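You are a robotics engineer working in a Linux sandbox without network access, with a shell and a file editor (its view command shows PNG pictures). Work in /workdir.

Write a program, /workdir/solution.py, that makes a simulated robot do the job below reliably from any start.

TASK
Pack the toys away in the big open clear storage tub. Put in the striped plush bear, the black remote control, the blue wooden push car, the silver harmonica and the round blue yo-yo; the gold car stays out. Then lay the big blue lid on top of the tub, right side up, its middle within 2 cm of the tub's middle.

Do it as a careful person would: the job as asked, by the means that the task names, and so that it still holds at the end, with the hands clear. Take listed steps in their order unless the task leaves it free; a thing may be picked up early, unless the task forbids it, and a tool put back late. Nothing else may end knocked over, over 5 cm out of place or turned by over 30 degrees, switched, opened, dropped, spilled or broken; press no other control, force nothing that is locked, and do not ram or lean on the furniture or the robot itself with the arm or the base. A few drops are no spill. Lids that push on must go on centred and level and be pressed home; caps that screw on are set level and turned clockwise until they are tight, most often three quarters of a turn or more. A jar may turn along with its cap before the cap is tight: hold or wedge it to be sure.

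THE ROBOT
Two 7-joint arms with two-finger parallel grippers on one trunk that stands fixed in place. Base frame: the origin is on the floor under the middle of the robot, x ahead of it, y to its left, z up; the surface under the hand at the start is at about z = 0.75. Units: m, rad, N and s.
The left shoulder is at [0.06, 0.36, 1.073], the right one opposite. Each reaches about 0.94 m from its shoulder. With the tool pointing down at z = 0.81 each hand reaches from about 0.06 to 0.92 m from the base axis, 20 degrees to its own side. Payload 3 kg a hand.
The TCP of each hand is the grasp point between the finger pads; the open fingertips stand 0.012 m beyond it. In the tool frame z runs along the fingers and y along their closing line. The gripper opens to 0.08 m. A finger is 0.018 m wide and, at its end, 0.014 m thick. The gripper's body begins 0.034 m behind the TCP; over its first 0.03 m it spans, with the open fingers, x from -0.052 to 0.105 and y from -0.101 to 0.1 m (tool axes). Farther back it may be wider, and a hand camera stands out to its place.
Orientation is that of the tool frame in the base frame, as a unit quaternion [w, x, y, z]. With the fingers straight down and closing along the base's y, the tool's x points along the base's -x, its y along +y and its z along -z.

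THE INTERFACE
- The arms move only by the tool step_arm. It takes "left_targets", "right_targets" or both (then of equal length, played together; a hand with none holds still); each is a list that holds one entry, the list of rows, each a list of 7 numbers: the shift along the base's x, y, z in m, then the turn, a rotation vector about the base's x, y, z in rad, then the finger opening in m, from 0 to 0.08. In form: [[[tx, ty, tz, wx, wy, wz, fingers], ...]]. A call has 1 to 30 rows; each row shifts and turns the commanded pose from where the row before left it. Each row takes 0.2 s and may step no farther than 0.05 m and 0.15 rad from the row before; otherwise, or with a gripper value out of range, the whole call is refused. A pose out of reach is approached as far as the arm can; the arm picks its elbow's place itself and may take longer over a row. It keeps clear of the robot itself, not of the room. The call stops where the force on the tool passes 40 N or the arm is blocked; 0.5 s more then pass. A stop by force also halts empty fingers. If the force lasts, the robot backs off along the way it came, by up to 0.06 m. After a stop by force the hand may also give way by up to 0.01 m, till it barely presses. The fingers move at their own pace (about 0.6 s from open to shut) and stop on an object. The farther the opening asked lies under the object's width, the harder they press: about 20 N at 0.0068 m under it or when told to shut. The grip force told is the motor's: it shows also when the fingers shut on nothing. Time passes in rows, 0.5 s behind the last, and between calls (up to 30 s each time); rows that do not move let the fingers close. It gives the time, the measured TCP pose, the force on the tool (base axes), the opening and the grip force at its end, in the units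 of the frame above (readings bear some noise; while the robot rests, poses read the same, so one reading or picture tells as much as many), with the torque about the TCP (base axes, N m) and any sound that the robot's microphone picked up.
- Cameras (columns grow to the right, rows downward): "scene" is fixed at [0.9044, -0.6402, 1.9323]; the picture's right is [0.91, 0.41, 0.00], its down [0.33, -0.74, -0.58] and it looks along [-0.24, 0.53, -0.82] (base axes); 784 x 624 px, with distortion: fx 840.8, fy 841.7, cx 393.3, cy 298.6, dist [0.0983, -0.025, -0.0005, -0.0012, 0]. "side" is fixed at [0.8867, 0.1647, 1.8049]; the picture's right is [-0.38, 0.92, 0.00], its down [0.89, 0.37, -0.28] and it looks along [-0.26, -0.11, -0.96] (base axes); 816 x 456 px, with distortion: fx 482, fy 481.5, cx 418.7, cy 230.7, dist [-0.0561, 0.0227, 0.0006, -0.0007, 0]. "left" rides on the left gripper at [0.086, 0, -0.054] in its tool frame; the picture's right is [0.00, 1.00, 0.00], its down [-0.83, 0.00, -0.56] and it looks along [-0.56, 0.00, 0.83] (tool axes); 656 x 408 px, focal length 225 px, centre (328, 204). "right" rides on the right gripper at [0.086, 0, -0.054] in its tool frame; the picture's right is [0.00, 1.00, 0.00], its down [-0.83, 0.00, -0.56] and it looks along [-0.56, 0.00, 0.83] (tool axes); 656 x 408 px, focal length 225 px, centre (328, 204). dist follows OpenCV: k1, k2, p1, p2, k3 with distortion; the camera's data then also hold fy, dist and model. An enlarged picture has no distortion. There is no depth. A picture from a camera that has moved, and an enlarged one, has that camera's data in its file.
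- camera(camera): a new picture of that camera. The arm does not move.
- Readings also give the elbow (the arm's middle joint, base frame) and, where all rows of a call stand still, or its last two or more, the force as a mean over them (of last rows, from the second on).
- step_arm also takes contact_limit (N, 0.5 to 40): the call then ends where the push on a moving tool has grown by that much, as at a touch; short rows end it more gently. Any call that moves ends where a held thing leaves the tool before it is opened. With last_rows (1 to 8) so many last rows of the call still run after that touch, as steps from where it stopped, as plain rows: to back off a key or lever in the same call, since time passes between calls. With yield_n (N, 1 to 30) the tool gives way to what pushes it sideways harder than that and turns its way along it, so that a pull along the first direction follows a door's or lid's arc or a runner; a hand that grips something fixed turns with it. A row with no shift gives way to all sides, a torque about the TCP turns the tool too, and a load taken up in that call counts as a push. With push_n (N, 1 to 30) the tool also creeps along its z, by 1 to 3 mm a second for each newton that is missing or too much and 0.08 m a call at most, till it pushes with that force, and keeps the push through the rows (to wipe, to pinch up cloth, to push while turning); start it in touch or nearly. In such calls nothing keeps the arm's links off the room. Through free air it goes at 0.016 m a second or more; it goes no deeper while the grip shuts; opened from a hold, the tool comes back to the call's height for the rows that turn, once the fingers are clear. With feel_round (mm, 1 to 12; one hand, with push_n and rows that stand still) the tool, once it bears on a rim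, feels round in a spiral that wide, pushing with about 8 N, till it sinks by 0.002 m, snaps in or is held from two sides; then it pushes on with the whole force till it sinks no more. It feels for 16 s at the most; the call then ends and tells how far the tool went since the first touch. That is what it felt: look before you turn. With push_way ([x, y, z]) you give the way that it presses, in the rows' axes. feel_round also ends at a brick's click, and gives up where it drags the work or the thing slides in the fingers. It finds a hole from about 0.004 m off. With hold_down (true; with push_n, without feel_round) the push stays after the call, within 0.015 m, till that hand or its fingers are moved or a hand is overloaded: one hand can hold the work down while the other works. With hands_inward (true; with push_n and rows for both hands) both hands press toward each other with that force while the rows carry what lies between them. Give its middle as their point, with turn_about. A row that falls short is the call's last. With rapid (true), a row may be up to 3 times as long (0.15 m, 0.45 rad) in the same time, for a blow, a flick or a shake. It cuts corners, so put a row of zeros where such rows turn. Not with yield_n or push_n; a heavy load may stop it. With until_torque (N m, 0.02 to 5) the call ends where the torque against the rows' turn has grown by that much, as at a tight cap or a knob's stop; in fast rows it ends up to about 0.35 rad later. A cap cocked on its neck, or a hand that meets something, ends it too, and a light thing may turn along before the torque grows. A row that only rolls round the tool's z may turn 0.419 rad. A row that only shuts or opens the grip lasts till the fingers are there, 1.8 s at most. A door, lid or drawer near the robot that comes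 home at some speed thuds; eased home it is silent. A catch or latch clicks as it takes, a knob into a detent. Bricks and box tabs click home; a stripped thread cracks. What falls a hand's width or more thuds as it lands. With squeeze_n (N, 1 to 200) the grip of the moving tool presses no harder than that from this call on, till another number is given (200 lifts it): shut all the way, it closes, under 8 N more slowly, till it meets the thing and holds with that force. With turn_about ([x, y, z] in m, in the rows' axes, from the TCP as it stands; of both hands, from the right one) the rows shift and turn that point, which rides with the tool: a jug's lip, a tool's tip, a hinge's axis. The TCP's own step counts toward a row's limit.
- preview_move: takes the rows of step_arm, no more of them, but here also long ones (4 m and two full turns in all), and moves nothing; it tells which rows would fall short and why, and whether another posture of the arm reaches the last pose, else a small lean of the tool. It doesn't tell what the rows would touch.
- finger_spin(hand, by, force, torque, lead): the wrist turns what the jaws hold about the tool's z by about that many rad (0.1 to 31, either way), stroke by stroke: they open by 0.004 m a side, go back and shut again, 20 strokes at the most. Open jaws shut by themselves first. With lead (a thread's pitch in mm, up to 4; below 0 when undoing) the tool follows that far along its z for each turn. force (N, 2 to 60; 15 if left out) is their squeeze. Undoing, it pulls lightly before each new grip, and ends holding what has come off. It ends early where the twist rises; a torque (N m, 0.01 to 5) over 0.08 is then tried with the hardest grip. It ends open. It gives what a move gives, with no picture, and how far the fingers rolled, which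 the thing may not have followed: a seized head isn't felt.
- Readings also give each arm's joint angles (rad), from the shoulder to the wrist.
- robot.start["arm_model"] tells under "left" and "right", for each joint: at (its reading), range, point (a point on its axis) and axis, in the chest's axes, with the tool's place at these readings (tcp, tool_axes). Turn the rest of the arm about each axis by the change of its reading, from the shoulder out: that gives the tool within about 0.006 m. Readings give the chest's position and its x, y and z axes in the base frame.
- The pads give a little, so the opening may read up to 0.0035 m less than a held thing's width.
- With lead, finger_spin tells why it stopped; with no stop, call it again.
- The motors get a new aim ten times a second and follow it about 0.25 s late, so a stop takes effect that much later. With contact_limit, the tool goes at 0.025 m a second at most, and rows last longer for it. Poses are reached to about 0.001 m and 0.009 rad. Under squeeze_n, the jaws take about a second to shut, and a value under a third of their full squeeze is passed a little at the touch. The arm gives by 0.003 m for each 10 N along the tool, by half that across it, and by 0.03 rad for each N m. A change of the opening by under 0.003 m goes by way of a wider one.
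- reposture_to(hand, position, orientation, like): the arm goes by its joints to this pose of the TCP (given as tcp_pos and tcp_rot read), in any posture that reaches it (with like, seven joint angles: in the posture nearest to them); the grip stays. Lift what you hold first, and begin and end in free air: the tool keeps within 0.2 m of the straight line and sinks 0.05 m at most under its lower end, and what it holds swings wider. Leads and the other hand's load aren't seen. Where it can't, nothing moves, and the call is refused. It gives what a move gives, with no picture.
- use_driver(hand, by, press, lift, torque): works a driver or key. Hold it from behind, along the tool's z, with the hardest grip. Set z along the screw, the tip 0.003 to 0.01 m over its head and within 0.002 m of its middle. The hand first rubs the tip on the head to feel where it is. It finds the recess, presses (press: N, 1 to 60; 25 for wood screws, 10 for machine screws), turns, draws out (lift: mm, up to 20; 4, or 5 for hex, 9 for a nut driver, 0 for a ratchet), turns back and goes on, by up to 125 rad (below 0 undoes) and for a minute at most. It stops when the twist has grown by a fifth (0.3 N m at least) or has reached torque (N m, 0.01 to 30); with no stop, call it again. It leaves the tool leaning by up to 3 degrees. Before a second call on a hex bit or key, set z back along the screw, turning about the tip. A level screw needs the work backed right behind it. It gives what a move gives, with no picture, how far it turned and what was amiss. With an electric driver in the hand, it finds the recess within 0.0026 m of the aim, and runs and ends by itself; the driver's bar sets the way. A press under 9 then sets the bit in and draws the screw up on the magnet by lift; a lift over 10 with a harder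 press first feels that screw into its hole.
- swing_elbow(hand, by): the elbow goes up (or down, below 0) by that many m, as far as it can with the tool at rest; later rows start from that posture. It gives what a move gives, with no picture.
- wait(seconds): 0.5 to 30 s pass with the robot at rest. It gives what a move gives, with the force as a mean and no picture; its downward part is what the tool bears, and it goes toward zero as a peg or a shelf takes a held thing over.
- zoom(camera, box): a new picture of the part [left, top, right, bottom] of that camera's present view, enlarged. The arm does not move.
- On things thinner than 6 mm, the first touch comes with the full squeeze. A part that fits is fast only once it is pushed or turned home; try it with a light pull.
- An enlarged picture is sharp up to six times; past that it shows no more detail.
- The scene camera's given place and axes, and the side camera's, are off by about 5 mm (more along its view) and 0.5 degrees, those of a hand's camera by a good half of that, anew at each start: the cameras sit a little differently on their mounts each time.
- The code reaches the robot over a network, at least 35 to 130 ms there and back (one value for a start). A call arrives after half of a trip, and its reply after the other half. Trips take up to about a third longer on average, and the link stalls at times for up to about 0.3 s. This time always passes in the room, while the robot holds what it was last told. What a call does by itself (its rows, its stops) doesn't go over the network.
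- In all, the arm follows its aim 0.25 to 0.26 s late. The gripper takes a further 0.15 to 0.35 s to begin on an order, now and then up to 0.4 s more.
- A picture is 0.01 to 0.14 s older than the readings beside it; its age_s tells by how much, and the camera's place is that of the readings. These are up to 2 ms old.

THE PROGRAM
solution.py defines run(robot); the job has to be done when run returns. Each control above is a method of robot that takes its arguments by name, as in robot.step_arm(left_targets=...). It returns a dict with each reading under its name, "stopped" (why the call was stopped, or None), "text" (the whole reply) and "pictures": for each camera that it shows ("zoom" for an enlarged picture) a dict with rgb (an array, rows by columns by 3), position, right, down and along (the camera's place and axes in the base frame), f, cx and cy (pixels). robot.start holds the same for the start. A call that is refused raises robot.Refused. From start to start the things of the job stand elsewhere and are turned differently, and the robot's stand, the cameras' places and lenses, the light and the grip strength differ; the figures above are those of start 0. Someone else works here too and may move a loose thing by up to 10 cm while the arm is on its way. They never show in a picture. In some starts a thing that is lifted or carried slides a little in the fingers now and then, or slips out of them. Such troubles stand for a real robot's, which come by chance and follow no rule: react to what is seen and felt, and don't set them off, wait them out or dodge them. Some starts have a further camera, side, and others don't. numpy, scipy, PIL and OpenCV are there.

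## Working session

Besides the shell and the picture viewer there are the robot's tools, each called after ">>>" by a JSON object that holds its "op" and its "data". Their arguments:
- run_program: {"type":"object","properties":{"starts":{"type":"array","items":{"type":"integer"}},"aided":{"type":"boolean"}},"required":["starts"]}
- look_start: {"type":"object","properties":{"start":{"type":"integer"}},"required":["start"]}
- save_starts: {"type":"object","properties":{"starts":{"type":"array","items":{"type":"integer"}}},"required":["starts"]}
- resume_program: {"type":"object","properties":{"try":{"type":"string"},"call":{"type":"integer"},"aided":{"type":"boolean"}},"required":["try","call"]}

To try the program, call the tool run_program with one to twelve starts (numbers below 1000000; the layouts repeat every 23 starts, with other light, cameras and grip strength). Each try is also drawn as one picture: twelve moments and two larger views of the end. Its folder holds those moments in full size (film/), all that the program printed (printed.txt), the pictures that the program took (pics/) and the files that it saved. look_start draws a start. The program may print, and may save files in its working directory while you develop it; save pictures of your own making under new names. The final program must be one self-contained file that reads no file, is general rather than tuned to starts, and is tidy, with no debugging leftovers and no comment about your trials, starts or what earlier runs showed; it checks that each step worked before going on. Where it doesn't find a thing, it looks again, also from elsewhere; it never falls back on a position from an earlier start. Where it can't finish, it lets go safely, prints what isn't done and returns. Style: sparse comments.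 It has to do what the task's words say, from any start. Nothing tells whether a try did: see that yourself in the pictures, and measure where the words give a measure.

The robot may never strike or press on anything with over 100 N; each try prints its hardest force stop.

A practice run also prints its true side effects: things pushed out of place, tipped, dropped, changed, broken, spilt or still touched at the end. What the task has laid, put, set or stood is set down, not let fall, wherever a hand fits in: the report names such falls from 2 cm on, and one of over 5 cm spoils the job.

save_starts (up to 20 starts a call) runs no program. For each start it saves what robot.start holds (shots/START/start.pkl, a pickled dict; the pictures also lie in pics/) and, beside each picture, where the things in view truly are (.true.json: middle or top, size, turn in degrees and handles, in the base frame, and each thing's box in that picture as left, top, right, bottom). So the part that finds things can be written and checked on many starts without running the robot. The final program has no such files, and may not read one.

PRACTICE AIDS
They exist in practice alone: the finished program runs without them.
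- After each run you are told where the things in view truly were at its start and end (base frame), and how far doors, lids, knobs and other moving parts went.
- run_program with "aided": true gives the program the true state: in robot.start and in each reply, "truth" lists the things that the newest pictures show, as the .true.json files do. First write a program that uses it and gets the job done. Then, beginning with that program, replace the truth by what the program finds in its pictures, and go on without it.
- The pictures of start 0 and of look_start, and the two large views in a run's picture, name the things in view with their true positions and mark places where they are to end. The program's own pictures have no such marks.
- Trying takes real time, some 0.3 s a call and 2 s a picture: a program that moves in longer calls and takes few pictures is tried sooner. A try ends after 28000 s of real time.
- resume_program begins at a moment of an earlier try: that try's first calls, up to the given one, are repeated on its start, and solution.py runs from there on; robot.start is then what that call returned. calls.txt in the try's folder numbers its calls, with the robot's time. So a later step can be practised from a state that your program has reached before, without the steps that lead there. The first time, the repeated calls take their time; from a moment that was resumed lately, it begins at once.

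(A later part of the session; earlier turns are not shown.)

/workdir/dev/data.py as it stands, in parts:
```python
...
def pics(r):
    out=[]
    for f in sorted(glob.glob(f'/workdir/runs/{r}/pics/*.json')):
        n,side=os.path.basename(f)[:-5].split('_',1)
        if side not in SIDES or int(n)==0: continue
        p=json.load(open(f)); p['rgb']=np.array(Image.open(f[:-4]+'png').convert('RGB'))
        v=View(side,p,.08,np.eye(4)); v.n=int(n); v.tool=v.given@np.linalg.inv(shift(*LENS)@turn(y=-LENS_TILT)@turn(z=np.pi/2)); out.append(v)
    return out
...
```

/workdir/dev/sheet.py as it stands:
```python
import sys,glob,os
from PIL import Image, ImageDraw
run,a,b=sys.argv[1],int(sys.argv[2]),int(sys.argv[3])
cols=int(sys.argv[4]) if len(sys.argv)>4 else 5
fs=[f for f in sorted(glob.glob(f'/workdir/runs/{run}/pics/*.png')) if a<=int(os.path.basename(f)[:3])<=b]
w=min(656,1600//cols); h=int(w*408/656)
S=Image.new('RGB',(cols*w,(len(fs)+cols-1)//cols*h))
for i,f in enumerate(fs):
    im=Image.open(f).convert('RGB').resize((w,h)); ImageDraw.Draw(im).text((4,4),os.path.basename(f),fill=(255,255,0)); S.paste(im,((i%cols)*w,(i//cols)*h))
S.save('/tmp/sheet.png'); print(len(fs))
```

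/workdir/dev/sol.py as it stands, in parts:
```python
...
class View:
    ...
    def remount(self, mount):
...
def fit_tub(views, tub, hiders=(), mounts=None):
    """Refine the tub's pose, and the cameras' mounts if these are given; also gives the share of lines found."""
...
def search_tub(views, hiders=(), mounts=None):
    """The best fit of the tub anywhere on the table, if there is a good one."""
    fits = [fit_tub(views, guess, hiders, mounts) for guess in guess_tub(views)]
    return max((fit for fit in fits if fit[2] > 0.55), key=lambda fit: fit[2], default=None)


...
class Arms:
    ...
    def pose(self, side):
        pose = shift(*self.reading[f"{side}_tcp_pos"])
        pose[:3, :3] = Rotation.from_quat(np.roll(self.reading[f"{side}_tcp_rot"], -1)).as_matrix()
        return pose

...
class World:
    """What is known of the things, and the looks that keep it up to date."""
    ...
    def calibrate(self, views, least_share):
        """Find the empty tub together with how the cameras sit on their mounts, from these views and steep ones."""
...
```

>>> {"op": "run_program", "data": {"starts": [392,393,394,395,396,397,398,399,400,401,402,403]}}

```text
start 392: the program ran to its end; ended at 716 s after 312 calls; force stops 0; side effects: none; picture: runs/075_start392/film.png
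truly, at the start (base frame, m): striped plush bear middle [0.607, -0.129, 0.78]; clear storage tub middle [0.524, 0.132, 0.804], turned -168.0 degrees; blue wooden push car middle [0.939, 0.319, 0.785], turned -37.0 degrees; black remote control middle [0.816, -0.159, 0.765], turned -94.0 degrees; yo-yo middle [0.902, 0.171, 0.768], turned -148.0 degrees; harmonica middle [0.723, 0.02, 0.76], turned 86.0 degrees; blue tub lid middle [0.378, -0.19, 0.757], turned -90.0 degrees; battery middle [0.61, 0.385, 0.761], turned 3.0 degrees; battery middle [0.61, 0.42, 0.761], turned 0.0 degrees; white battery tray middle [0.61, 0.42, 0.757], turned -90.0 degrees; battery middle [0.61, 0.455, 0.761], turned -3.0 degrees
truly, at the end (base frame, m): striped plush bear middle [0.46, 0.12, 0.786]; clear storage tub middle [0.526, 0.134, 0.804], turned -168.0 degrees; blue wooden push car middle [0.578, 0.151, 0.789], turned 97.0 degrees; black remote control middle [0.524, 0.161, 0.769], turned -80.0 degrees; yo-yo middle [0.525, 0.067, 0.772], turned 115.0 degrees; harmonica middle [0.516, 0.17, 0.795], turned 102.0 degrees; blue tub lid middle [0.526, 0.134, 0.857], turned -78.0 degrees; sponge middle [0.6, 0.595, 0.766]; plastic cup middle [0.725, 0.62, 0.8], turned -90.0 degrees; battery middle [0.61, 0.455, 0.761], turned -3.0 degrees; battery middle [0.61, 0.42, 0.761], turned 0.0 degrees; white battery tray middle [0.61, 0.42, 0.757], turned -90.0 degrees; small steel screwdriver middle [0.698, -0.535, 0.754], turned -149.0 degrees; rear axle middle [0.671, -0.432, 0.765], turned to -0.0 degrees (shut 0.0, open 360.0); right car door middle [0.729, -0.465, 0.779], turned to 0.0 degrees (shut 0.0, open 60.0); battery middle [0.61, 0.385, 0.761], turned 3.0 degrees
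truly, parts that move: rear axle turns from 0 (shut) to 360 (open) degrees: -0 at the start, -0 to -0 on the way, -0 at the end; left car door turns from 0 (shut) to 60 (open) degrees: 0 at the start, 0 to 0 on the way, 0 at the end; right car door turns from 0 (shut) to 60 (open) degrees: 0 at the start, 0 to 0 on the way, 0 at the end; left front wheel turns from 0 (shut) to 360 (open) degrees: 0 at the start, 0 to 0 on the way, 0 at the end; black reverse key slides from 0 (shut) to 2 (open) mm: -0 at the start, -0 to -0 on the way, -0 at the end; orange forward key slides from 0 (shut) to 2 (open) mm: -0 at the start, -0 to -0 on the way, -0 at the end; kitchen scale tare button slides from 0 (shut) to 2 (open) mm: -0 at the start, -0 to -0 on the way, -0 at the end; surface spray bottle trigger turns from 0 (shut) to 20 (open) degrees: -0 at the start, -0 to -0 on the way, -0 at the end

start 393: the program ran to its end; ended at 446 s after 187 calls; force stops 0; side effects: none; picture: runs/075_start393/film.png
truly, at the start (base frame, m): striped plush bear middle [0.601, -0.147, 0.78]; clear storage tub middle [0.49, 0.112, 0.804], turned -90.0 degrees; blue wooden push car middle [0.583, 0.287, 0.785], turned 173.0 degrees; black remote control middle [0.696, -0.261, 0.765], turned 154.0 degrees; yo-yo middle [0.67, 0.163, 0.768], turned -131.0 degrees; harmonica middle [0.679, 0.059, 0.76], turned -82.0 degrees; blue tub lid middle [0.37, -0.208, 0.757], turned -90.0 degrees; black reverse key middle [0.704, -0.249, 0.766], slid to -0.0 (shut 0.0, open 0.002); rear push car wheels middle [0.621, 0.282, 0.766], turned to 0.0 degrees (shut 0.0, open 360.0); orange forward key middle [0.732, -0.261, 0.767], slid to -0.0 (shut 0.0, open 0.002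); front push car wheels middle [0.545, 0.292, 0.766], turned to 0.0 degrees (shut 0.0, open 360.0); left car door middle [0.72, -0.416, 0.779], turned to 0.0 degrees (shut 0.0, open 60.0); rear axle middle [0.663, -0.45, 0.765], turned to -0.0 degrees (shut 0.0, open 360.0); gold toy car middle [0.715, -0.449, 0.781], turned -89.0 degrees; left front wheel middle [0.767, -0.412, 0.765], turned to 0.0 degrees (shut 0.0, open 360.0); battery middle [0.56, 0.435, 0.761], turned 3.0 degrees
truly, at the end (base frame, m): striped plush bear middle [0.489, 0.177, 0.785]; clear storage tub middle [0.489, 0.109, 0.804], turned -90.0 degrees; blue wooden push car middle [0.483, 0.05, 0.789], turned 179.0 degrees; black remote control middle [0.454, 0.105, 0.769], turned -1.0 degrees; yo-yo middle [0.556, 0.123, 0.772], turned 64.0 degrees; harmonica middle [0.454, 0.105, 0.795], turned -180.0 degrees; blue tub lid middle [0.489, 0.109, 0.857], turned -88.0 degrees; sponge middle [0.55, 0.645, 0.766]; plastic cup middle [0.675, 0.67, 0.8], turned -90.0 degrees; battery middle [0.56, 0.505, 0.761], turned -3.0 degrees; battery middle [0.56, 0.47, 0.761], turned 0.0 degrees; white battery tray middle [0.56, 0.47, 0.757], turned -90.0 degrees; battery middle [0.56, 0.435, 0.761], turned 3.0 degrees; surface spray bottle trigger middle [0.844, 0.67, 0.93], turned to -0.0 degrees (shut 0.0, open 20.0); rear axle middle [0.663, -0.45, 0.765], turned to -0.0 degrees (shut 0.0, open 360.0); small steel screwdriver middle [0.69, -0.553, 0.754], turned -149.0 degrees
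truly, parts that move: black reverse key slides from 0 (shut) to 2 (open) mm: -0 at the start, -0 to -0 on the way, -0 at the end; rear push car wheels turns from 0 (shut) to 360 (open) degrees: 0 at the start, -17.9 to 1.8 on the way, -17.9 at the end; orange forward key slides from 0 (shut) to 2 (open) mm: -0 at the start, -0 to -0 on the way, -0 at the end; front push car wheels turns from 0 (shut) to 360 (open) degrees: 0 at the start, -10.8 to 1.9 on the way, -10.8 at the end; left car door turns from 0 (shut) to 60 (open) degrees: 0 at the start, 0 to 0 on the way, 0 at the end; rear axle turns from 0 (shut) to 360 (open) degrees: -0 at the start, -0 to -0 on the way, -0 at the end; left front wheel turns from 0 (shut) to 360 (open) degrees: 0 at the start, 0 to 0 on the way, 0 at the end; clear pencil case lid turns from 0 (shut) to 110 (open) degrees: 134.7 at the start, 134.7 to 134.7 on the way, 134.7 at the end

start 394: the program ran to its end; ended at 757 s after 318 calls; force stops 0; side effects: none; picture: runs/075_start394/film.png
truly, at the start (base frame, m): striped plush bear middle [0.715, -0.239, 0.78]; clear storage tub middle [0.567, 0.218, 0.804], turned -142.0 degrees; blue wooden push car middle [0.864, 0.319, 0.785], turned -51.0 degrees; black remote control middle [0.725, -0.071, 0.765], turned 92.0 degrees; yo-yo middle [0.88, 0.033, 0.768], turned 162.0 degrees; harmonica middle [0.837, -0.095, 0.76], turned -87.0 degrees; blue tub lid middle [0.42, -0.184, 0.757], turned -90.0 degrees
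truly, at the end (base frame, m): striped plush bear middle [0.485, 0.302, 0.785]; clear storage tub middle [0.529, 0.25, 0.804], turned -140.0 degrees; blue wooden push car middle [0.564, 0.203, 0.789], turned -142.0 degrees; black remote control middle [0.509, 0.227, 0.769], turned 40.0 degrees; yo-yo middle [0.573, 0.307, 0.772], turned -162.0 degrees; harmonica middle [0.51, 0.223, 0.795], turned 41.0 degrees; blue tub lid middle [0.529, 0.25, 0.857], turned -50.0 degrees; sponge middle [0.6, 0.645, 0.766]; battery middle [0.61, 0.505, 0.761], turned -3.0 degrees; battery middle [0.61, 0.47, 0.761], turned 0.0 degrees; plastic cup middle [0.725, 0.67, 0.8], turned -90.0 degrees; white battery tray middle [0.61, 0.47, 0.757], turned -90.0 degrees; battery middle [0.61, 0.435, 0.761], turned 3.0 degrees; rear axle middle [0.713, -0.425, 0.765], turned to -0.0 degrees (shut 0.0, open 360.0); small steel screwdriver middle [0.741, -0.529, 0.754], turned -149.0 degrees; right car door middle [0.771, -0.458, 0.779], turned to 0.0 degrees (shut 0.0, open 60.0)
truly, parts that move: rear axle turns from 0 (shut) to 360 (open) degrees: -0 at the start, -0 to -0 on the way, -0 at the end; left car door turns from 0 (shut) to 60 (open) degrees: 0 at the start, 0 to 0 on the way, 0 at the end; left front wheel turns from 0 (shut) to 360 (open) degrees: 0 at the start, 0 to 0 on the way, 0 at the end; rear push car wheels turns from 0 (shut) to 360 (open) degrees: 0 at the start, -16 to 4.1 on the way, -16 at the end; right car door turns from 0 (shut) to 60 (open) degrees: 0 at the start, 0 to 0 on the way, 0 at the end; front push car wheels turns from 0 (shut) to 360 (open) degrees: 0 at the start, -5.4 to 4.6 on the way, -5.4 at the end; clear pencil case lid turns from 0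 (shut) to 110 (open) degrees: 134.7 at the start, 134.7 to 134.7 on the way, 134.7 at the end; kitchen scale tare button slides from 0 (shut) to 2 (open) mm: -0 at the start, -0 to -0 on the way, -0 at the end

start 395: the program ran to its end; ended at 507 s after 213 calls; force stops 0; side effects: none; picture: runs/075_start395/film.png
truly, at the start (base frame, m): striped plush bear middle [0.641, -0.208, 0.78]; clear storage tub middle [0.473, 0.134, 0.804], turned 76.0 degrees; blue wooden push car middle [0.737, 0.199, 0.785], turned 168.0 degrees; black remote control middle [0.858, -0.032, 0.765], turned -159.0 degrees; yo-yo middle [0.713, 0.036, 0.768], turned 165.0 degrees; harmonica middle [0.854, 0.082, 0.76], turned 149.0 degrees; blue tub lid middle [0.404, -0.19, 0.757], turned -90.0 degrees; battery middle [0.56, 0.385, 0.761], turned 3.0 degrees; left car door middle [0.754, -0.398, 0.779], turned to 0.0 degrees (shut 0.0, open 60.0); battery middle [0.56, 0.42, 0.761], turned 0.0 degrees; front push car wheels middle [0.7, 0.207, 0.766], turned to 0.0 degrees (shut 0.0, open 360.0); rear axle middle [0.697, -0.432, 0.765], turned to -0.0 degrees (shut 0.0, open 360.0); gold toy car middle [0.749, -0.431, 0.781], turned -89.0 degrees; white battery tray middle [0.56, 0.42, 0.757], turned -90.0 degrees; battery middle [0.56, 0.455, 0.761], turned -3.0 degrees; right car door middle [0.755, -0.465, 0.779], turned to 0.0 degrees (shut 0.0, open 60.0)
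truly, at the end (base frame, m): striped plush bear middle [0.455, 0.068, 0.785]; clear storage tub middle [0.473, 0.134, 0.804], turned 76.0 degrees; blue wooden push car middle [0.475, 0.189, 0.789], turned 165.0 degrees; black remote control middle [0.439, 0.146, 0.769], turned -14.0 degrees; yo-yo middle [0.538, 0.116, 0.772], turned -162.0 degrees; harmonica middle [0.43, 0.148, 0.795], turned -14.0 degrees; blue tub lid middle [0.473, 0.134, 0.857], turned -104.0 degrees; sponge middle [0.55, 0.595, 0.766]; plastic cup middle [0.675, 0.62, 0.8], turned -90.0 degrees; battery middle [0.56, 0.455, 0.761], turned -3.0 degrees; surface spray bottle trigger middle [0.844, 0.62, 0.93], turned to -0.0 degrees (shut 0.0, open 20.0); battery middle [0.56, 0.42, 0.761], turned 0.0 degrees; white battery tray middle [0.56, 0.42, 0.757], turned -90.0 degrees; battery middle [0.56, 0.385, 0.761], turned 3.0 degrees; rear axle middle [0.697, -0.432, 0.765], turned to -0.0 degrees (shut 0.0, open 360.0); small steel screwdriver middle [0.724, -0.535, 0.754], turned -149.0 degrees
truly, parts that move: left car door turns from 0 (shut) to 60 (open) degrees: 0 at the start, 0 to 0 on the way, 0 at the end; front push car wheels turns from 0 (shut) to 360 (open) degrees: 0 at the start, -3.6 to 3.4 on the way, 3.4 at the end; rear axle turns from 0 (shut) to 360 (open) degrees: -0 at the start, -0 to -0 on the way, -0 at the end; right car door turns from 0 (shut) to 60 (open) degrees: 0 at the start, 0 to 0 on the way, 0 at the end; rear push car wheels turns from 0 (shut) to 360 (open) degrees: 0 at the start, -3.4 to 3.3 on the way, 3.3 at the end; kitchen scale tare button slides from 0 (shut) to 2 (open) mm: -0 at the start, -0 to -0 on the way, -0 at the end; clear pencil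 case lid turns from 0 (shut) to 110 (open) degrees: 134.7 at the start, 134.7 to 134.7 on the way, 134.7 at the end; left front wheel turns from 0 (shut) to 360 (open) degrees: 0 at the start, 0 to 0 on the way, 0 at the end

start 396: the program ran to its end; ended at 454 s after 212 calls; force stops 0; side effects: none; picture: runs/075_start396/film.png
truly, at the start (base frame, m): striped plush bear middle [0.647, -0.083, 0.78]; clear storage tub middle [0.513, 0.163, 0.804], turned -4.0 degrees; blue wooden push car middle [0.777, 0.265, 0.785], turned -119.0 degrees; black remote control middle [0.643, -0.251, 0.765], turned -85.0 degrees; yo-yo middle [0.774, 0.149, 0.768], turned 30.0 degrees; harmonica middle [0.83, 0.037, 0.76], turned -58.0 degrees; blue tub lid middle [0.414, -0.19, 0.757], turned -90.0 degrees; orange forward key middle [0.625, -0.219, 0.767], slid to -0.0 (shut 0.0, open 0.002); black reverse key middle [0.629, -0.25, 0.766], slid to -0.0 (shut 0.0, open 0.002); battery middle [0.56, 0.385, 0.761], turned 3.0 degrees; battery middle [0.56, 0.42, 0.761], turned 0.0 degrees; kitchen scale tare button middle [0.729, 0.42, 0.769], slid to -0.0 (shut 0.0, open 0.002); white battery tray middle [0.56, 0.42, 0.757], turned -90.0 degrees; front push car wheels middle [0.759, 0.232, 0.766], turned to 0.0 degrees (shut 0.0, open 360.0); battery middle [0.56, 0.455, 0.761], turned -3.0 degrees; rear push car wheels middle [0.795, 0.298, 0.766], turned to 0.0 degrees (shut 0.0, open 360.0)
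truly, at the end (base frame, m): striped plush bear middle [0.524, 0.225, 0.785]; clear storage tub middle [0.516, 0.157, 0.804], turned -4.0 degrees; blue wooden push car middle [0.525, 0.101, 0.789], turned 174.0 degrees; black remote control middle [0.546, 0.151, 0.769], turned 176.0 degrees; yo-yo middle [0.46, 0.161, 0.772], turned -110.0 degrees; harmonica middle [0.553, 0.155, 0.795], turned -3.0 degrees; blue tub lid middle [0.515, 0.157, 0.857], turned -93.0 degrees; sponge middle [0.55, 0.595, 0.766]; plastic cup middle [0.675, 0.62, 0.8], turned -90.0 degrees; battery middle [0.56, 0.455, 0.761], turned -3.0 degrees; surface spray bottle trigger middle [0.844, 0.62, 0.93], turned to -0.0 degrees (shut 0.0, open 20.0); battery middle [0.56, 0.42, 0.761], turned 0.0 degrees; white battery tray middle [0.56, 0.42, 0.757], turned -90.0 degrees; battery middle [0.56, 0.385, 0.761], turned 3.0 degrees; rear axle middle [0.708, -0.432, 0.765], turned to -0.0 degrees (shut 0.0, open 360.0); small steel screwdriver middle [0.735, -0.535, 0.754], turned -149.0 degrees
truly, parts that move: orange forward key slides from 0 (shut) to 2 (open) mm: -0 at the start, -0 to -0 on the way, -0 at the end; black reverse key slides from 0 (shut) to 2 (open) mm: -0 at the start, -0 to -0 on the way, -0 at the end; kitchen scale tare button slides from 0 (shut) to 2 (open) mm: -0 at the start, -0 to -0 on the way, -0 at the end; front push car wheels turns from 0 (shut) to 360 (open) degrees: 0 at the start, 0 to 54.8 on the way, 54.8 at the end; rear push car wheels turns from 0 (shut) to 360 (open) degrees: 0 at the start, 0 to 31.8 on the way, 31.8 at the end; rear axle turns from 0 (shut) to 360 (open) degrees: -0 at the start, -0 to -0 on the way, -0 at the end; left car door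 turns from 0 (shut) to 60 (open) degrees: 0 at the start, 0 to 0 on the way, 0 at the end; clear pencil case lid turns from 0 (shut) to 110 (open) degrees: 134.7 at the start, 134.7 to 134.7 on the way, 134.7 at the end

start 397: the program ran to its end; ended at 627 s after 270 calls; force stops 0; side effects: none; picture: runs/075_start397/film.png
truly, at the start (base frame, m): striped plush bear middle [0.601, -0.128, 0.78]; clear storage tub middle [0.47, 0.224, 0.804], turned -83.0 degrees; blue wooden push car middle [0.718, 0.311, 0.785], turned 81.0 degrees; black remote control middle [0.74, -0.226, 0.765], turned 79.0 degrees; yo-yo middle [0.867, 0.026, 0.768], turned -90.0 degrees; harmonica middle [0.713, 0.006, 0.76], turned 92.0 degrees; blue tub lid middle [0.337, -0.14, 0.757], turned -90.0 degrees; rear push car wheels middle [0.712, 0.273, 0.766], turned to 0.0 degrees (shut 0.0, open 360.0); battery middle [0.56, 0.435, 0.761], turned 3.0 degrees; front push car wheels middle [0.724, 0.348, 0.766], turned to 0.0 degrees (shut 0.0, open 360.0); battery middle [0.56, 0.47, 0.761], turned 0.0 degrees; white battery tray middle [0.56, 0.47, 0.757], turned -90.0 degrees; battery middle [0.56, 0.505, 0.761], turned -3.0 degrees
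truly, at the end (base frame, m): striped plush bear middle [0.46, 0.292, 0.785]; clear storage tub middle [0.469, 0.224, 0.804], turned -83.0 degrees; blue wooden push car middle [0.471, 0.166, 0.789], turned -175.0 degrees; black remote control middle [0.442, 0.218, 0.769], turned 6.0 degrees; yo-yo middle [0.528, 0.244, 0.772], turned -172.0 degrees; harmonica middle [0.437, 0.218, 0.795], turned -174.0 degrees; blue tub lid middle [0.469, 0.224, 0.857], turned -81.0 degrees; sponge middle [0.55, 0.645, 0.766]; plastic cup middle [0.675, 0.67, 0.8], turned -90.0 degrees; battery middle [0.56, 0.505, 0.761], turned -3.0 degrees; battery middle [0.56, 0.47, 0.761], turned 0.0 degrees; white battery tray middle [0.56, 0.47, 0.757], turned -90.0 degrees; battery middle [0.56, 0.435, 0.761], turned 3.0 degrees; surface spray bottle trigger middle [0.844, 0.67, 0.93], turned to -0.0 degrees (shut 0.0, open 20.0); small steel screwdriver middle [0.657, -0.485, 0.754], turned -149.0 degrees; right car door middle [0.688, -0.415, 0.779], turned to 0.0 degrees (shut 0.0, open 60.0)
truly, parts that move: rear push car wheels turns from 0 (shut) to 360 (open) degrees: 0 at the start, -28.2 to 0 on the way, -28.2 at the end; front push car wheels turns from 0 (shut) to 360 (open) degrees: 0 at the start, -14.6 to 0 on the way, -14.6 at the end; rear axle turns from 0 (shut) to 360 (open) degrees: -0 at the start, -0 to -0 on the way, -0 at the end; left car door turns from 0 (shut) to 60 (open) degrees: 0 at the start, 0 to 0 on the way, 0 at the end; right car door turns from 0 (shut) to 60 (open) degrees: 0 at the start, 0 to 0 on the way, 0 at the end; left front wheel turns from 0 (shut) to 360 (open) degrees: 0 at the start, 0 to 0 on the way, 0 at the end; orange forward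 key slides from 0 (shut) to 2 (open) mm: -0 at the start, -0 to -0 on the way, -0 at the end; black reverse key slides from 0 (shut) to 2 (open) mm: -0 at the start, -0 to -0 on the way, -0 at the end

start 398: the program ran to its end; ended at 414 s after 179 calls; force stops 0; side effects: none; picture: runs/075_start398/film.png
truly, at the start (base frame, m): striped plush bear middle [0.641, -0.214, 0.78]; clear storage tub middle [0.57, 0.151, 0.804], turned 86.0 degrees; blue wooden push car middle [0.742, 0.348, 0.785], turned -33.0 degrees; black remote control middle [0.771, -0.181, 0.765], turned -108.0 degrees; yo-yo middle [0.884, 0.127, 0.768], turned 110.0 degrees; harmonica middle [0.884, 0.028, 0.76], turned 141.0 degrees; blue tub lid middle [0.401, -0.14, 0.757], turned -90.0 degrees; rear push car wheels middle [0.71, 0.369, 0.766], turned to 0.0 degrees (shut 0.0, open 360.0); battery middle [0.56, 0.435, 0.761], turned 3.0 degrees; front push car wheels middle [0.774, 0.327, 0.766], turned to 0.0 degrees (shut 0.0, open 360.0); left car door middle [0.751, -0.348, 0.779], turned to 0.0 degrees (shut 0.0, open 60.0); rear axle middle [0.694, -0.382, 0.765], turned to -0.0 degrees (shut 0.0, open 360.0); gold toy car middle [0.746, -0.381, 0.781], turned -89.0 degrees; battery middle [0.56, 0.47, 0.761], turned 0.0 degrees; white battery tray middle [0.56, 0.47, 0.757], turned -90.0 degrees; black reverse key middle [0.758, -0.175, 0.766], slid to -0.0 (shut 0.0, open 0.002)
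truly, at the end (base frame, m): striped plush bear middle [0.566, 0.084, 0.786]; clear storage tub middle [0.57, 0.151, 0.804], turned 86.0 degrees; blue wooden push car middle [0.58, 0.207, 0.789], turned -2.0 degrees; black remote control middle [0.596, 0.15, 0.769], turned 174.0 degrees; yo-yo middle [0.5, 0.157, 0.772], turned -88.0 degrees; harmonica middle [0.605, 0.152, 0.795], turned 177.0 degrees; blue tub lid middle [0.569, 0.151, 0.857], turned -93.0 degrees; sponge middle [0.55, 0.645, 0.766]; plastic cup middle [0.675, 0.67, 0.8], turned -90.0 degrees; battery middle [0.56, 0.505, 0.761], turned -3.0 degrees; battery middle [0.56, 0.47, 0.761], turned 0.0 degrees; white battery tray middle [0.56, 0.47, 0.757], turned -90.0 degrees; battery middle [0.56, 0.435, 0.761], turned 3.0 degrees; surface spray bottle trigger middle [0.844, 0.67, 0.93], turned to -0.0 degrees (shut 0.0, open 20.0); kitchen scale tare button middle [0.729, 0.47, 0.769], slid to -0.0 (shut 0.0, open 0.002); small steel screwdriver middle [0.721, -0.485, 0.754], turned -149.0 degrees
truly, parts that move: rear push car wheels turns from 0 (shut) to 360 (open) degrees: 0 at the start, 0 to 8.4 on the way, 6.7 at the end; front push car wheels turns from 0 (shut) to 360 (open) degrees: 0 at the start, 0 to 16.3 on the way, 16.3 at the end; left car door turns from 0 (shut) to 60 (open) degrees: 0 at the start, 0 to 0 on the way, 0 at the end; rear axle turns from 0 (shut) to 360 (open) degrees: -0 at the start, -0 to -0 on the way, -0 at the end; black reverse key slides from 0 (shut) to 2 (open) mm: -0 at the start, -0 to -0 on the way, -0 at the end; right car door turns from 0 (shut) to 60 (open) degrees: 0 at the start, 0 to 0 on the way, 0 at the end; orange forward key slides from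 0 (shut) to 2 (open) mm: -0 at the start, -0 to -0 on the way, -0 at the end; left front wheel turns from 0 (shut) to 360 (open) degrees: 0 at the start, 0 to 0 on the way, 0 at the end

start 399: the program ran to its end; ended at 600 s after 256 calls; force stops 0; side effects: none; picture: runs/075_start399/film.png
truly, at the start (base frame, m): striped plush bear middle [0.591, -0.215, 0.78]; clear storage tub middle [0.49, 0.226, 0.804], turned -90.0 degrees; blue wooden push car middle [0.847, 0.36, 0.785], turned -32.0 degrees; black remote control middle [0.758, -0.196, 0.765], turned 4.0 degrees; yo-yo middle [0.862, 0.082, 0.768], turned 140.0 degrees; harmonica middle [0.678, 0.052, 0.76], turned 108.0 degrees; blue tub lid middle [0.37, -0.094, 0.757], turned -90.0 degrees; left car door middle [0.72, -0.301, 0.779], turned to 0.0 degrees (shut 0.0, open 60.0); orange forward key middle [0.726, -0.214, 0.767], slid to -0.0 (shut 0.0, open 0.002); gold toy car middle [0.715, -0.335, 0.781], turned -89.0 degrees; rear axle middle [0.663, -0.336, 0.765], turned to -0.0 degrees (shut 0.0, open 360.0); right car door middle [0.721, -0.368, 0.779], turned to 0.0 degrees (shut 0.0, open 60.0); left front wheel middle [0.767, -0.298, 0.765], turned to 0.0 degrees (shut 0.0, open 360.0); battery middle [0.56, 0.435, 0.761], turned 3.0 degrees; battery middle [0.56, 0.47, 0.761], turned 0.0 degrees; small steel screwdriver middle [0.691, -0.44, 0.754], turned -149.0 degrees
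truly, at the end (base frame, m): striped plush bear middle [0.492, 0.167, 0.784]; clear storage tub middle [0.49, 0.23, 0.804], turned -90.0 degrees; blue wooden push car middle [0.479, 0.282, 0.789], turned 179.0 degrees; black remote control middle [0.474, 0.235, 0.772], turned -1.0 degrees; yo-yo middle [0.529, 0.223, 0.797], turned 48.0 degrees; harmonica middle [0.486, 0.279, 0.826], turned 0.0 degrees; blue tub lid middle [0.49, 0.23, 0.857], turned -90.0 degrees; sponge middle [0.55, 0.645, 0.766]; plastic cup middle [0.675, 0.67, 0.8], turned -90.0 degrees; battery middle [0.56, 0.505, 0.761], turned -3.0 degrees; battery middle [0.56, 0.47, 0.761], turned 0.0 degrees; white battery tray middle [0.56, 0.47, 0.757], turned -90.0 degrees; battery middle [0.56, 0.435, 0.761], turned 3.0 degrees; surface spray bottle trigger middle [0.844, 0.67, 0.93], turned to -0.0 degrees (shut 0.0, open 20.0); kitchen scale tare button middle [0.729, 0.47, 0.769], slid to -0.0 (shut 0.0, open 0.002); small steel screwdriver middle [0.691, -0.44, 0.754], turned -149.0 degrees
truly, parts that move: left car door turns from 0 (shut) to 60 (open) degrees: 0 at the start, 0 to 0 on the way, 0 at the end; orange forward key slides from 0 (shut) to 2 (open) mm: -0 at the start, -0 to -0 on the way, -0 at the end; rear axle turns from 0 (shut) to 360 (open) degrees: -0 at the start, -0 to -0 on the way, -0 at the end; right car door turns from 0 (shut) to 60 (open) degrees: 0 at the start, 0 to 0 on the way, 0 at the end; left front wheel turns from 0 (shut) to 360 (open) degrees: 0 at the start, 0 to 0 on the way, 0 at the end; black reverse key slides from 0 (shut) to 2 (open) mm: -0 at the start, -0 to -0 on the way, -0 at the end; clear pencil case lid turns from 0 (shut) to 110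 (open) degrees: 134.7 at the start, 134.7 to 134.9 on the way, 134.9 at the end; rear push car wheels turns from 0 (shut) to 360 (open) degrees: 0 at the start, -9.9 to 0 on the way, -4.8 at the end

start 400: the program ran to its end; ended at 502 s after 214 calls; force stops 0; side effects: none; picture: runs/075_start400/film.png
truly, at the start (base frame, m): striped plush bear middle [0.675, -0.039, 0.78]; clear storage tub middle [0.453, 0.13, 0.804], turned -90.0 degrees; blue wooden push car middle [0.676, 0.138, 0.785], turned 19.0 degrees; black remote control middle [0.651, -0.289, 0.765], turned -177.0 degrees; yo-yo middle [0.791, 0.268, 0.768], turned -146.0 degrees; harmonica middle [0.835, 0.084, 0.76], turned -133.0 degrees; blue tub lid middle [0.333, -0.19, 0.757], turned -90.0 degrees; battery middle [0.56, 0.385, 0.761], turned 3.0 degrees; battery middle [0.56, 0.42, 0.761], turned 0.0 degrees; white battery tray middle [0.56, 0.42, 0.757], turned -90.0 degrees; kitchen scale tare button middle [0.729, 0.42, 0.769], slid to -0.0 (shut 0.0, open 0.002); battery middle [0.56, 0.455, 0.761], turned -3.0 degrees; rear push car wheels middle [0.64, 0.126, 0.766], turned to -0.0 degrees (shut 0.0, open 360.0); front push car wheels middle [0.712, 0.15, 0.766], turned to -0.0 degrees (shut 0.0, open 360.0); black reverse key middle [0.652, -0.275, 0.766], slid to -0.0 (shut 0.0, open 0.002); orange forward key middle [0.683, -0.272, 0.767], slid to -0.0 (shut 0.0, open 0.002)
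truly, at the end (base frame, m): striped plush bear middle [0.385, 0.126, 0.786]; clear storage tub middle [0.453, 0.13, 0.804], turned -90.0 degrees; blue wooden push car middle [0.506, 0.121, 0.789], turned 91.0 degrees; black remote control middle [0.457, 0.164, 0.769], turned -90.0 degrees; yo-yo middle [0.448, 0.062, 0.772], turned -117.0 degrees; harmonica middle [0.459, 0.164, 0.795], turned -88.0 degrees; blue tub lid middle [0.453, 0.13, 0.857], turned -91.0 degrees; sponge middle [0.55, 0.595, 0.766]; plastic cup middle [0.675, 0.62, 0.8], turned -90.0 degrees; battery middle [0.56, 0.455, 0.761], turned -3.0 degrees; surface spray bottle trigger middle [0.844, 0.62, 0.93], turned to -0.0 degrees (shut 0.0, open 20.0); small steel screwdriver middle [0.654, -0.535, 0.754], turned -149.0 degrees; battery middle [0.56, 0.42, 0.761], turned 0.0 degrees; right car door middle [0.685, -0.464, 0.779], turned to 0.0 degrees (shut 0.0, open 60.0); rear axle middle [0.627, -0.432, 0.765], turned to -0.0 degrees (shut 0.0, open 360.0); white battery tray middle [0.56, 0.42, 0.757], turned -90.0 degrees
truly, parts that move: kitchen scale tare button slides from 0 (shut) to 2 (open) mm: -0 at the start, -0 to -0 on the way, -0 at the end; rear push car wheels turns from 0 (shut) to 360 (open) degrees: -0 at the start, -90.3 to -0 on the way, -87.9 at the end; front push car wheels turns from 0 (shut) to 360 (open) degrees: -0 at the start, -88.1 to -0 on the way, -84.8 at the end; black reverse key slides from 0 (shut) to 2 (open) mm: -0 at the start, -0 to -0 on the way, -0 at the end; orange forward key slides from 0 (shut) to 2 (open) mm: -0 at the start, -0 to -0 on the way, -0 at the end; rear axle turns from 0 (shut) to 360 (open) degrees: -0 at the start, -0 to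 -0 on the way, -0 at the end; left car door turns from 0 (shut) to 60 (open) degrees: 0 at the start, 0 to 0 on the way, 0 at the end; left front wheel turns from 0 (shut) to 360 (open) degrees: 0 at the start, 0 to 0 on the way, 0 at the end

start 401: the program ran to its end; ended at 477 s after 201 calls; force stops 0; side effects: none; picture: runs/075_start401/film.png
truly, at the start (base frame, m): striped plush bear middle [0.593, -0.158, 0.78]; clear storage tub middle [0.525, 0.224, 0.804], turned 124.0 degrees; blue wooden push car middle [0.932, 0.156, 0.785], turned 108.0 degrees; black remote control middle [0.805, -0.13, 0.765], turned -145.0 degrees; yo-yo middle [0.791, 0.248, 0.768], turned 71.0 degrees; harmonica middle [0.832, 0.085, 0.76], turned 45.0 degrees; blue tub lid middle [0.383, -0.14, 0.757], turned -90.0 degrees; left car door middle [0.733, -0.348, 0.779], turned to 0.0 degrees (shut 0.0, open 60.0); rear axle middle [0.676, -0.382, 0.765], turned to -0.0 degrees (shut 0.0, open 360.0); gold toy car middle [0.728, -0.381, 0.781], turned -89.0 degrees; battery middle [0.61, 0.435, 0.761], turned 3.0 degrees; right car door middle [0.734, -0.415, 0.779], turned to 0.0 degrees (shut 0.0, open 60.0); black reverse key middle [0.799, -0.117, 0.766], slid to -0.0 (shut 0.0, open 0.002)
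truly, at the end (base frame, m): striped plush bear middle [0.484, 0.277, 0.786]; clear storage tub middle [0.525, 0.224, 0.804], turned 124.0 degrees; blue wooden push car middle [0.561, 0.188, 0.789], turned 33.0 degrees; black remote control middle [0.553, 0.241, 0.769], turned -148.0 degrees; yo-yo middle [0.469, 0.191, 0.772], turned 96.0 degrees; harmonica middle [0.561, 0.243, 0.795], turned 35.0 degrees; blue tub lid middle [0.525, 0.224, 0.857], turned -56.0 degrees; sponge middle [0.6, 0.645, 0.766]; battery middle [0.61, 0.505, 0.761], turned -3.0 degrees; battery middle [0.61, 0.47, 0.761], turned 0.0 degrees; plastic cup middle [0.725, 0.67, 0.8], turned -90.0 degrees; white battery tray middle [0.61, 0.47, 0.757], turned -90.0 degrees; battery middle [0.61, 0.435, 0.761], turned 3.0 degrees; small steel screwdriver middle [0.703, -0.485, 0.754], turned -149.0 degrees; right car door middle [0.734, -0.415, 0.779], turned to 0.0 degrees (shut 0.0, open 60.0); rear axle middle [0.676, -0.382, 0.765], turned to -0.0 degrees (shut 0.0, open 360.0)
truly, parts that move: left car door turns from 0 (shut) to 60 (open) degrees: 0 at the start, 0 to 0 on the way, 0 at the end; rear axle turns from 0 (shut) to 360 (open) degrees: -0 at the start, -0 to -0 on the way, -0 at the end; right car door turns from 0 (shut) to 60 (open) degrees: 0 at the start, 0 to 0 on the way, 0 at the end; black reverse key slides from 0 (shut) to 2 (open) mm: -0 at the start, -0 to -0 on the way, -0 at the end; left front wheel turns from 0 (shut) to 360 (open) degrees: 0 at the start, 0 to 0 on the way, 0 at the end; orange forward key slides from 0 (shut) to 2 (open) mm: -0 at the start, -0 to -0 on the way, -0 at the end; front push car wheels turns from 0 (shut) to 360 (open) degrees: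 0 at the start, -11.8 to 15.2 on the way, 15.2 at the end; kitchen scale tare button slides from 0 (shut) to 2 (open) mm: -0 at the start, -0 to -0 on the way, -0 at the end

start 402: the program ran to its end; ended at 467 s after 191 calls; force stops 0; side effects: none; picture: runs/075_start402/film.png
truly, at the start (base frame, m): striped plush bear middle [0.609, -0.372, 0.78]; clear storage tub middle [0.486, 0.017, 0.804], turned 16.0 degrees; blue wooden push car middle [0.621, 0.271, 0.785], turned -50.0 degrees; black remote control middle [0.737, -0.197, 0.765], turned 44.0 degrees; yo-yo middle [0.779, 0.081, 0.768], turned 19.0 degrees; harmonica middle [0.859, 0.01, 0.76], turned -6.0 degrees; blue tub lid middle [0.37, -0.275, 0.757], turned -90.0 degrees; front push car wheels middle [0.646, 0.242, 0.766], turned to -0.0 degrees (shut 0.0, open 360.0); rear push car wheels middle [0.596, 0.3, 0.766], turned to -0.0 degrees (shut 0.0, open 360.0); battery middle [0.56, 0.385, 0.761], turned 3.0 degrees; battery middle [0.56, 0.42, 0.761], turned 0.0 degrees; white battery tray middle [0.56, 0.42, 0.757], turned -90.0 degrees; orange forward key middle [0.724, -0.231, 0.767], slid to -0.0 (shut 0.0, open 0.002); kitchen scale tare button middle [0.729, 0.42, 0.769], slid to -0.0 (shut 0.0, open 0.002); black reverse key middle [0.745, -0.208, 0.766], slid to -0.0 (shut 0.0, open 0.002); battery middle [0.56, 0.455, 0.761], turned -3.0 degrees
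truly, at the end (base frame, m): striped plush bear middle [0.467, 0.081, 0.785]; clear storage tub middle [0.487, 0.015, 0.804], turned 16.0 degrees; blue wooden push car middle [0.494, -0.043, 0.789], turned -165.0 degrees; black remote control middle [0.46, 0.005, 0.769], turned 17.0 degrees; yo-yo middle [0.551, 0.05, 0.772], turned 25.0 degrees; harmonica middle [0.454, 0.005, 0.795], turned -164.0 degrees; blue tub lid middle [0.487, 0.016, 0.857], turned -74.0 degrees; sponge middle [0.55, 0.595, 0.766]; plastic cup middle [0.675, 0.62, 0.8], turned -90.0 degrees; battery middle [0.56, 0.455, 0.761], turned -3.0 degrees; rear axle middle [0.663, -0.516, 0.765], turned to -0.0 degrees (shut 0.0, open 360.0); surface spray bottle trigger middle [0.844, 0.62, 0.93], turned to -0.0 degrees (shut 0.0, open 20.0); right car door middle [0.721, -0.549, 0.779], turned to 0.0 degrees (shut 0.0, open 60.0); battery middle [0.56, 0.42, 0.761], turned 0.0 degrees; gold toy car middle [0.715, -0.515, 0.781], turned -89.0 degrees; white battery tray middle [0.56, 0.42, 0.757], turned -90.0 degrees
truly, parts that move: front push car wheels turns from 0 (shut) to 360 (open) degrees: -0 at the start, -17.5 to -0 on the way, -14.4 at the end; rear push car wheels turns from 0 (shut) to 360 (open) degrees: -0 at the start, -18.9 to -0 on the way, -16.4 at the end; orange forward key slides from 0 (shut) to 2 (open) mm: -0 at the start, -0 to -0 on the way, -0 at the end; kitchen scale tare button slides from 0 (shut) to 2 (open) mm: -0 at the start, -0 to -0 on the way, -0 at the end; black reverse key slides from 0 (shut) to 2 (open) mm: -0 at the start, -0 to -0 on the way, -0 at the end; clear pencil case lid turns from 0 (shut) to 110 (open) degrees: 134.7 at the start, 134.7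 to 134.7 on the way, 134.7 at the end; left car door turns from 0 (shut) to 60 (open) degrees: 0 at the start, 0 to 0 on the way, 0 at the end; rear axle turns from 0 (shut) to 360 (open) degrees: -0 at the start, -0 to -0 on the way, -0 at the end

start 403: the program ran to its end; ended at 472 s after 193 calls; force stops 0; side effects: none; picture: runs/075_start403/film.png
truly, at the start (base frame, m): striped plush bear middle [0.666, -0.042, 0.78]; clear storage tub middle [0.565, 0.298, 0.804], turned -88.0 degrees; blue wooden push car middle [0.823, 0.409, 0.785], turned 92.0 degrees; black remote control middle [0.823, -0.047, 0.765], turned -55.0 degrees; yo-yo middle [0.803, 0.07, 0.768], turned 51.0 degrees; harmonica middle [0.731, 0.117, 0.76], turned -88.0 degrees; blue tub lid middle [0.42, -0.037, 0.757], turned -90.0 degrees; left car door middle [0.77, -0.245, 0.779], turned to 0.0 degrees (shut 0.0, open 60.0); battery middle [0.61, 0.485, 0.761], turned 3.0 degrees; rear axle middle [0.713, -0.279, 0.765], turned to -0.0 degrees (shut 0.0, open 360.0); battery middle [0.61, 0.52, 0.761], turned 0.0 degrees; gold toy car middle [0.765, -0.278, 0.781], turned -89.0 degrees; white battery tray middle [0.61, 0.52, 0.757], turned -90.0 degrees; right car door middle [0.771, -0.312, 0.779], turned to 0.0 degrees (shut 0.0, open 60.0); battery middle [0.61, 0.555, 0.761], turned -3.0 degrees; orange forward key middle [0.791, -0.029, 0.767], slid to -0.0 (shut 0.0, open 0.002)
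truly, at the end (base frame, m): striped plush bear middle [0.56, 0.367, 0.785]; clear storage tub middle [0.564, 0.298, 0.804], turned -88.0 degrees; blue wooden push car middle [0.558, 0.238, 0.789], turned 179.0 degrees; black remote control middle [0.53, 0.296, 0.769], turned 2.0 degrees; yo-yo middle [0.618, 0.31, 0.772], turned 38.0 degrees; harmonica middle [0.529, 0.294, 0.795], turned -177.0 degrees; blue tub lid middle [0.565, 0.298, 0.857], turned -87.0 degrees; battery middle [0.61, 0.555, 0.761], turned -3.0 degrees; sponge middle [0.6, 0.695, 0.766]; battery middle [0.61, 0.52, 0.761], turned 0.0 degrees; white battery tray middle [0.61, 0.52, 0.757], turned -90.0 degrees; battery middle [0.61, 0.485, 0.761], turned 3.0 degrees; plastic cup middle [0.725, 0.72, 0.8], turned -90.0 degrees; kitchen scale tare button middle [0.779, 0.52, 0.769], slid to -0.0 (shut 0.0, open 0.002); surface spray bottle trigger middle [0.894, 0.72, 0.93], turned to -0.0 degrees (shut 0.0, open 20.0); pink plush flower middle [0.7, -0.85, 0.768]
truly, parts that move: left car door turns from 0 (shut) to 60 (open) degrees: 0 at the start, 0 to 0 on the way, 0 at the end; rear axle turns from 0 (shut) to 360 (open) degrees: -0 at the start, -0 to -0 on the way, -0 at the end; right car door turns from 0 (shut) to 60 (open) degrees: 0 at the start, 0 to 0 on the way, 0 at the end; orange forward key slides from 0 (shut) to 2 (open) mm: -0 at the start, -0 to -0 on the way, -0 at the end; left front wheel turns from 0 (shut) to 360 (open) degrees: 0 at the start, 0 to 0 on the way, 0 at the end; rear push car wheels turns from 0 (shut) to 360 (open) degrees: 0 at the start, -13 to 1.7 on the way, -0.6 at the end; right front wheel turns from 0 (shut) to 360 (open) degrees: 0 at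 the start, 0 to 0 on the way, 0 at the end; black reverse key slides from 0 (shut) to 2 (open) mm: -0 at the start, -0 to -0 on the way, -0 at the end
```

```bash
cd /workdir; cd dev; cat > t_when.py <<'E'
from study import *
import os
r=sys.argv[1]; P=pics(r)
names=sorted(n for n in os.listdir(f'/workdir/runs/{r}/pics') if n.endswith('png') and ('left' in n or 'right' in n) and not n.startswith('000'))
w=World(None,None); w.look_over=lambda p,side:[v for v in P[8:12] if v.side==side]
print(w.calibrate(P[:8],.85)); T=w.tub; last=None
for n,v in zip(names,P):
    v.remount(w.mounts[v.side])
for i,(n,v) in enumerate(zip(names,P)):
    if gap(v.pose,T)<.13 and v.pose[2,3]>1.03 and i+1<len(P) and gap(P[i+1].pose,T)<.13 and P[i+1].side==v.side:
        f=fit_tub(P[i:i+2],T)
        if f[2]<.7: f=search_tub(P[i:i+2]) or f
        print(n,f[0][:2,3],'%.2f'%f[2]); T=f[0] if f[2]>.7 else T
print(' '.join(n[:5] for n in names))
E
python3 t_when.py 075_start394
```

```text
True
018_left.png [0.566 0.218] 0.97
031_left.png [0.566 0.218] 0.98
064_left.png [0.566 0.218] 0.97
089_left.png [0.566 0.218] 0.97
113_left.png [0.566 0.218] 0.96
136_left.png [0.566 0.218] 0.96
162_left.png [0.566 0.218] 0.97
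187_left.png [0.566 0.218] 0.96
202_left.png [0.565 0.218] 0.97
210_left.png [0.565 0.218] 0.96
230_left.png [0.53  0.249] 0.96
251_left.png [0.53  0.249] 0.96
275_left.png [0.53  0.249] 0.95
311_left.png [0.53  0.249] 0.96
333_left.png [0.53  0.249] 0.97
360_left.png [0.528 0.251] 0.86
002_l 003_r 006_l 007_r 009_l 010_r 013_l 014_r 018_l 020_l 025_r 027_r 031_l 034_l 041_r 045_r 050_r 064_l 067_l 070_l 073_l 077_l 089_l 092_l 094_l 098_l 101_l 113_l 115_l 130_r 133_r 136_l 138_l 142_r 145_r 150_r 162_l 164_l 168_l 171_l 178_l 181_l 185_l 187_l 190_l 193_l 202_l 204_l 206_l 208_l 210_l 212_l 216_l 226_l 228_l 230_l 232_l 247_l 249_l 251_l 253_l 258_l 270_l 272_l 275_l 277_l 280_l 283_l 304_r 306_r 311_l 313_l 317_r 320_r 323_r 333_l 337_l 339_l 342_l 346_r 349_r 351_r 355_r 360_l 362_l
```

```bash
cd /workdir; python3 dev/sheet.py 075_start394 187 258 4; awk '{print $1,$2,substr($4,1,4)}' runs/075_start394/calls.txt | sed -n 158,222p | tr '\n' ';'
```

```text
19
158 382.7 step;159 386.0 step;160 386.1 came;161 387.1 step;162 388.2 wait;163 389.2 wait;164 390.0 step;165 392.3 step;166 398.9 step;167 402.1 step;168 402.1 came;169 404.5 step;170 404.5 came;171 409.4 step;172 409.4 came;173 411.6 step;174 411.6 came;175 415.2 step;176 415.2 came;177 417.4 step;178 417.5 came;179 427.3 step;180 430.9 step;181 430.9 came;182 432.0 step;183 436.9 step;184 438.0 wait;185 439.0 wait;186 439.8 step;187 443.1 step;188 449.8 step;189 451.2 step;190 451.2 came;191 453.6 step;192 453.6 came;193 457.2 step;194 457.2 came;195 459.4 step;196 459.4 came;197 470.0 step;198 472.7 step;199 478.3 step;200 479.7 step;201 486.2 step;202 487.7 step;203 491.2 step;204 493.6 step;205 494.4 step;206 496.9 step;207 503.6 step;208 505.1 step;209 505.2 came;210 507.4 step;211 507.4 came;212 511.0 step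;213 511.0 came;214 513.4 step;215 513.4 came;216 517.7 step;217 519.2 repo;218 525.9 step;219 529.6 step;220 529.7 came;221 531.9 step;222 536.1 step;
```

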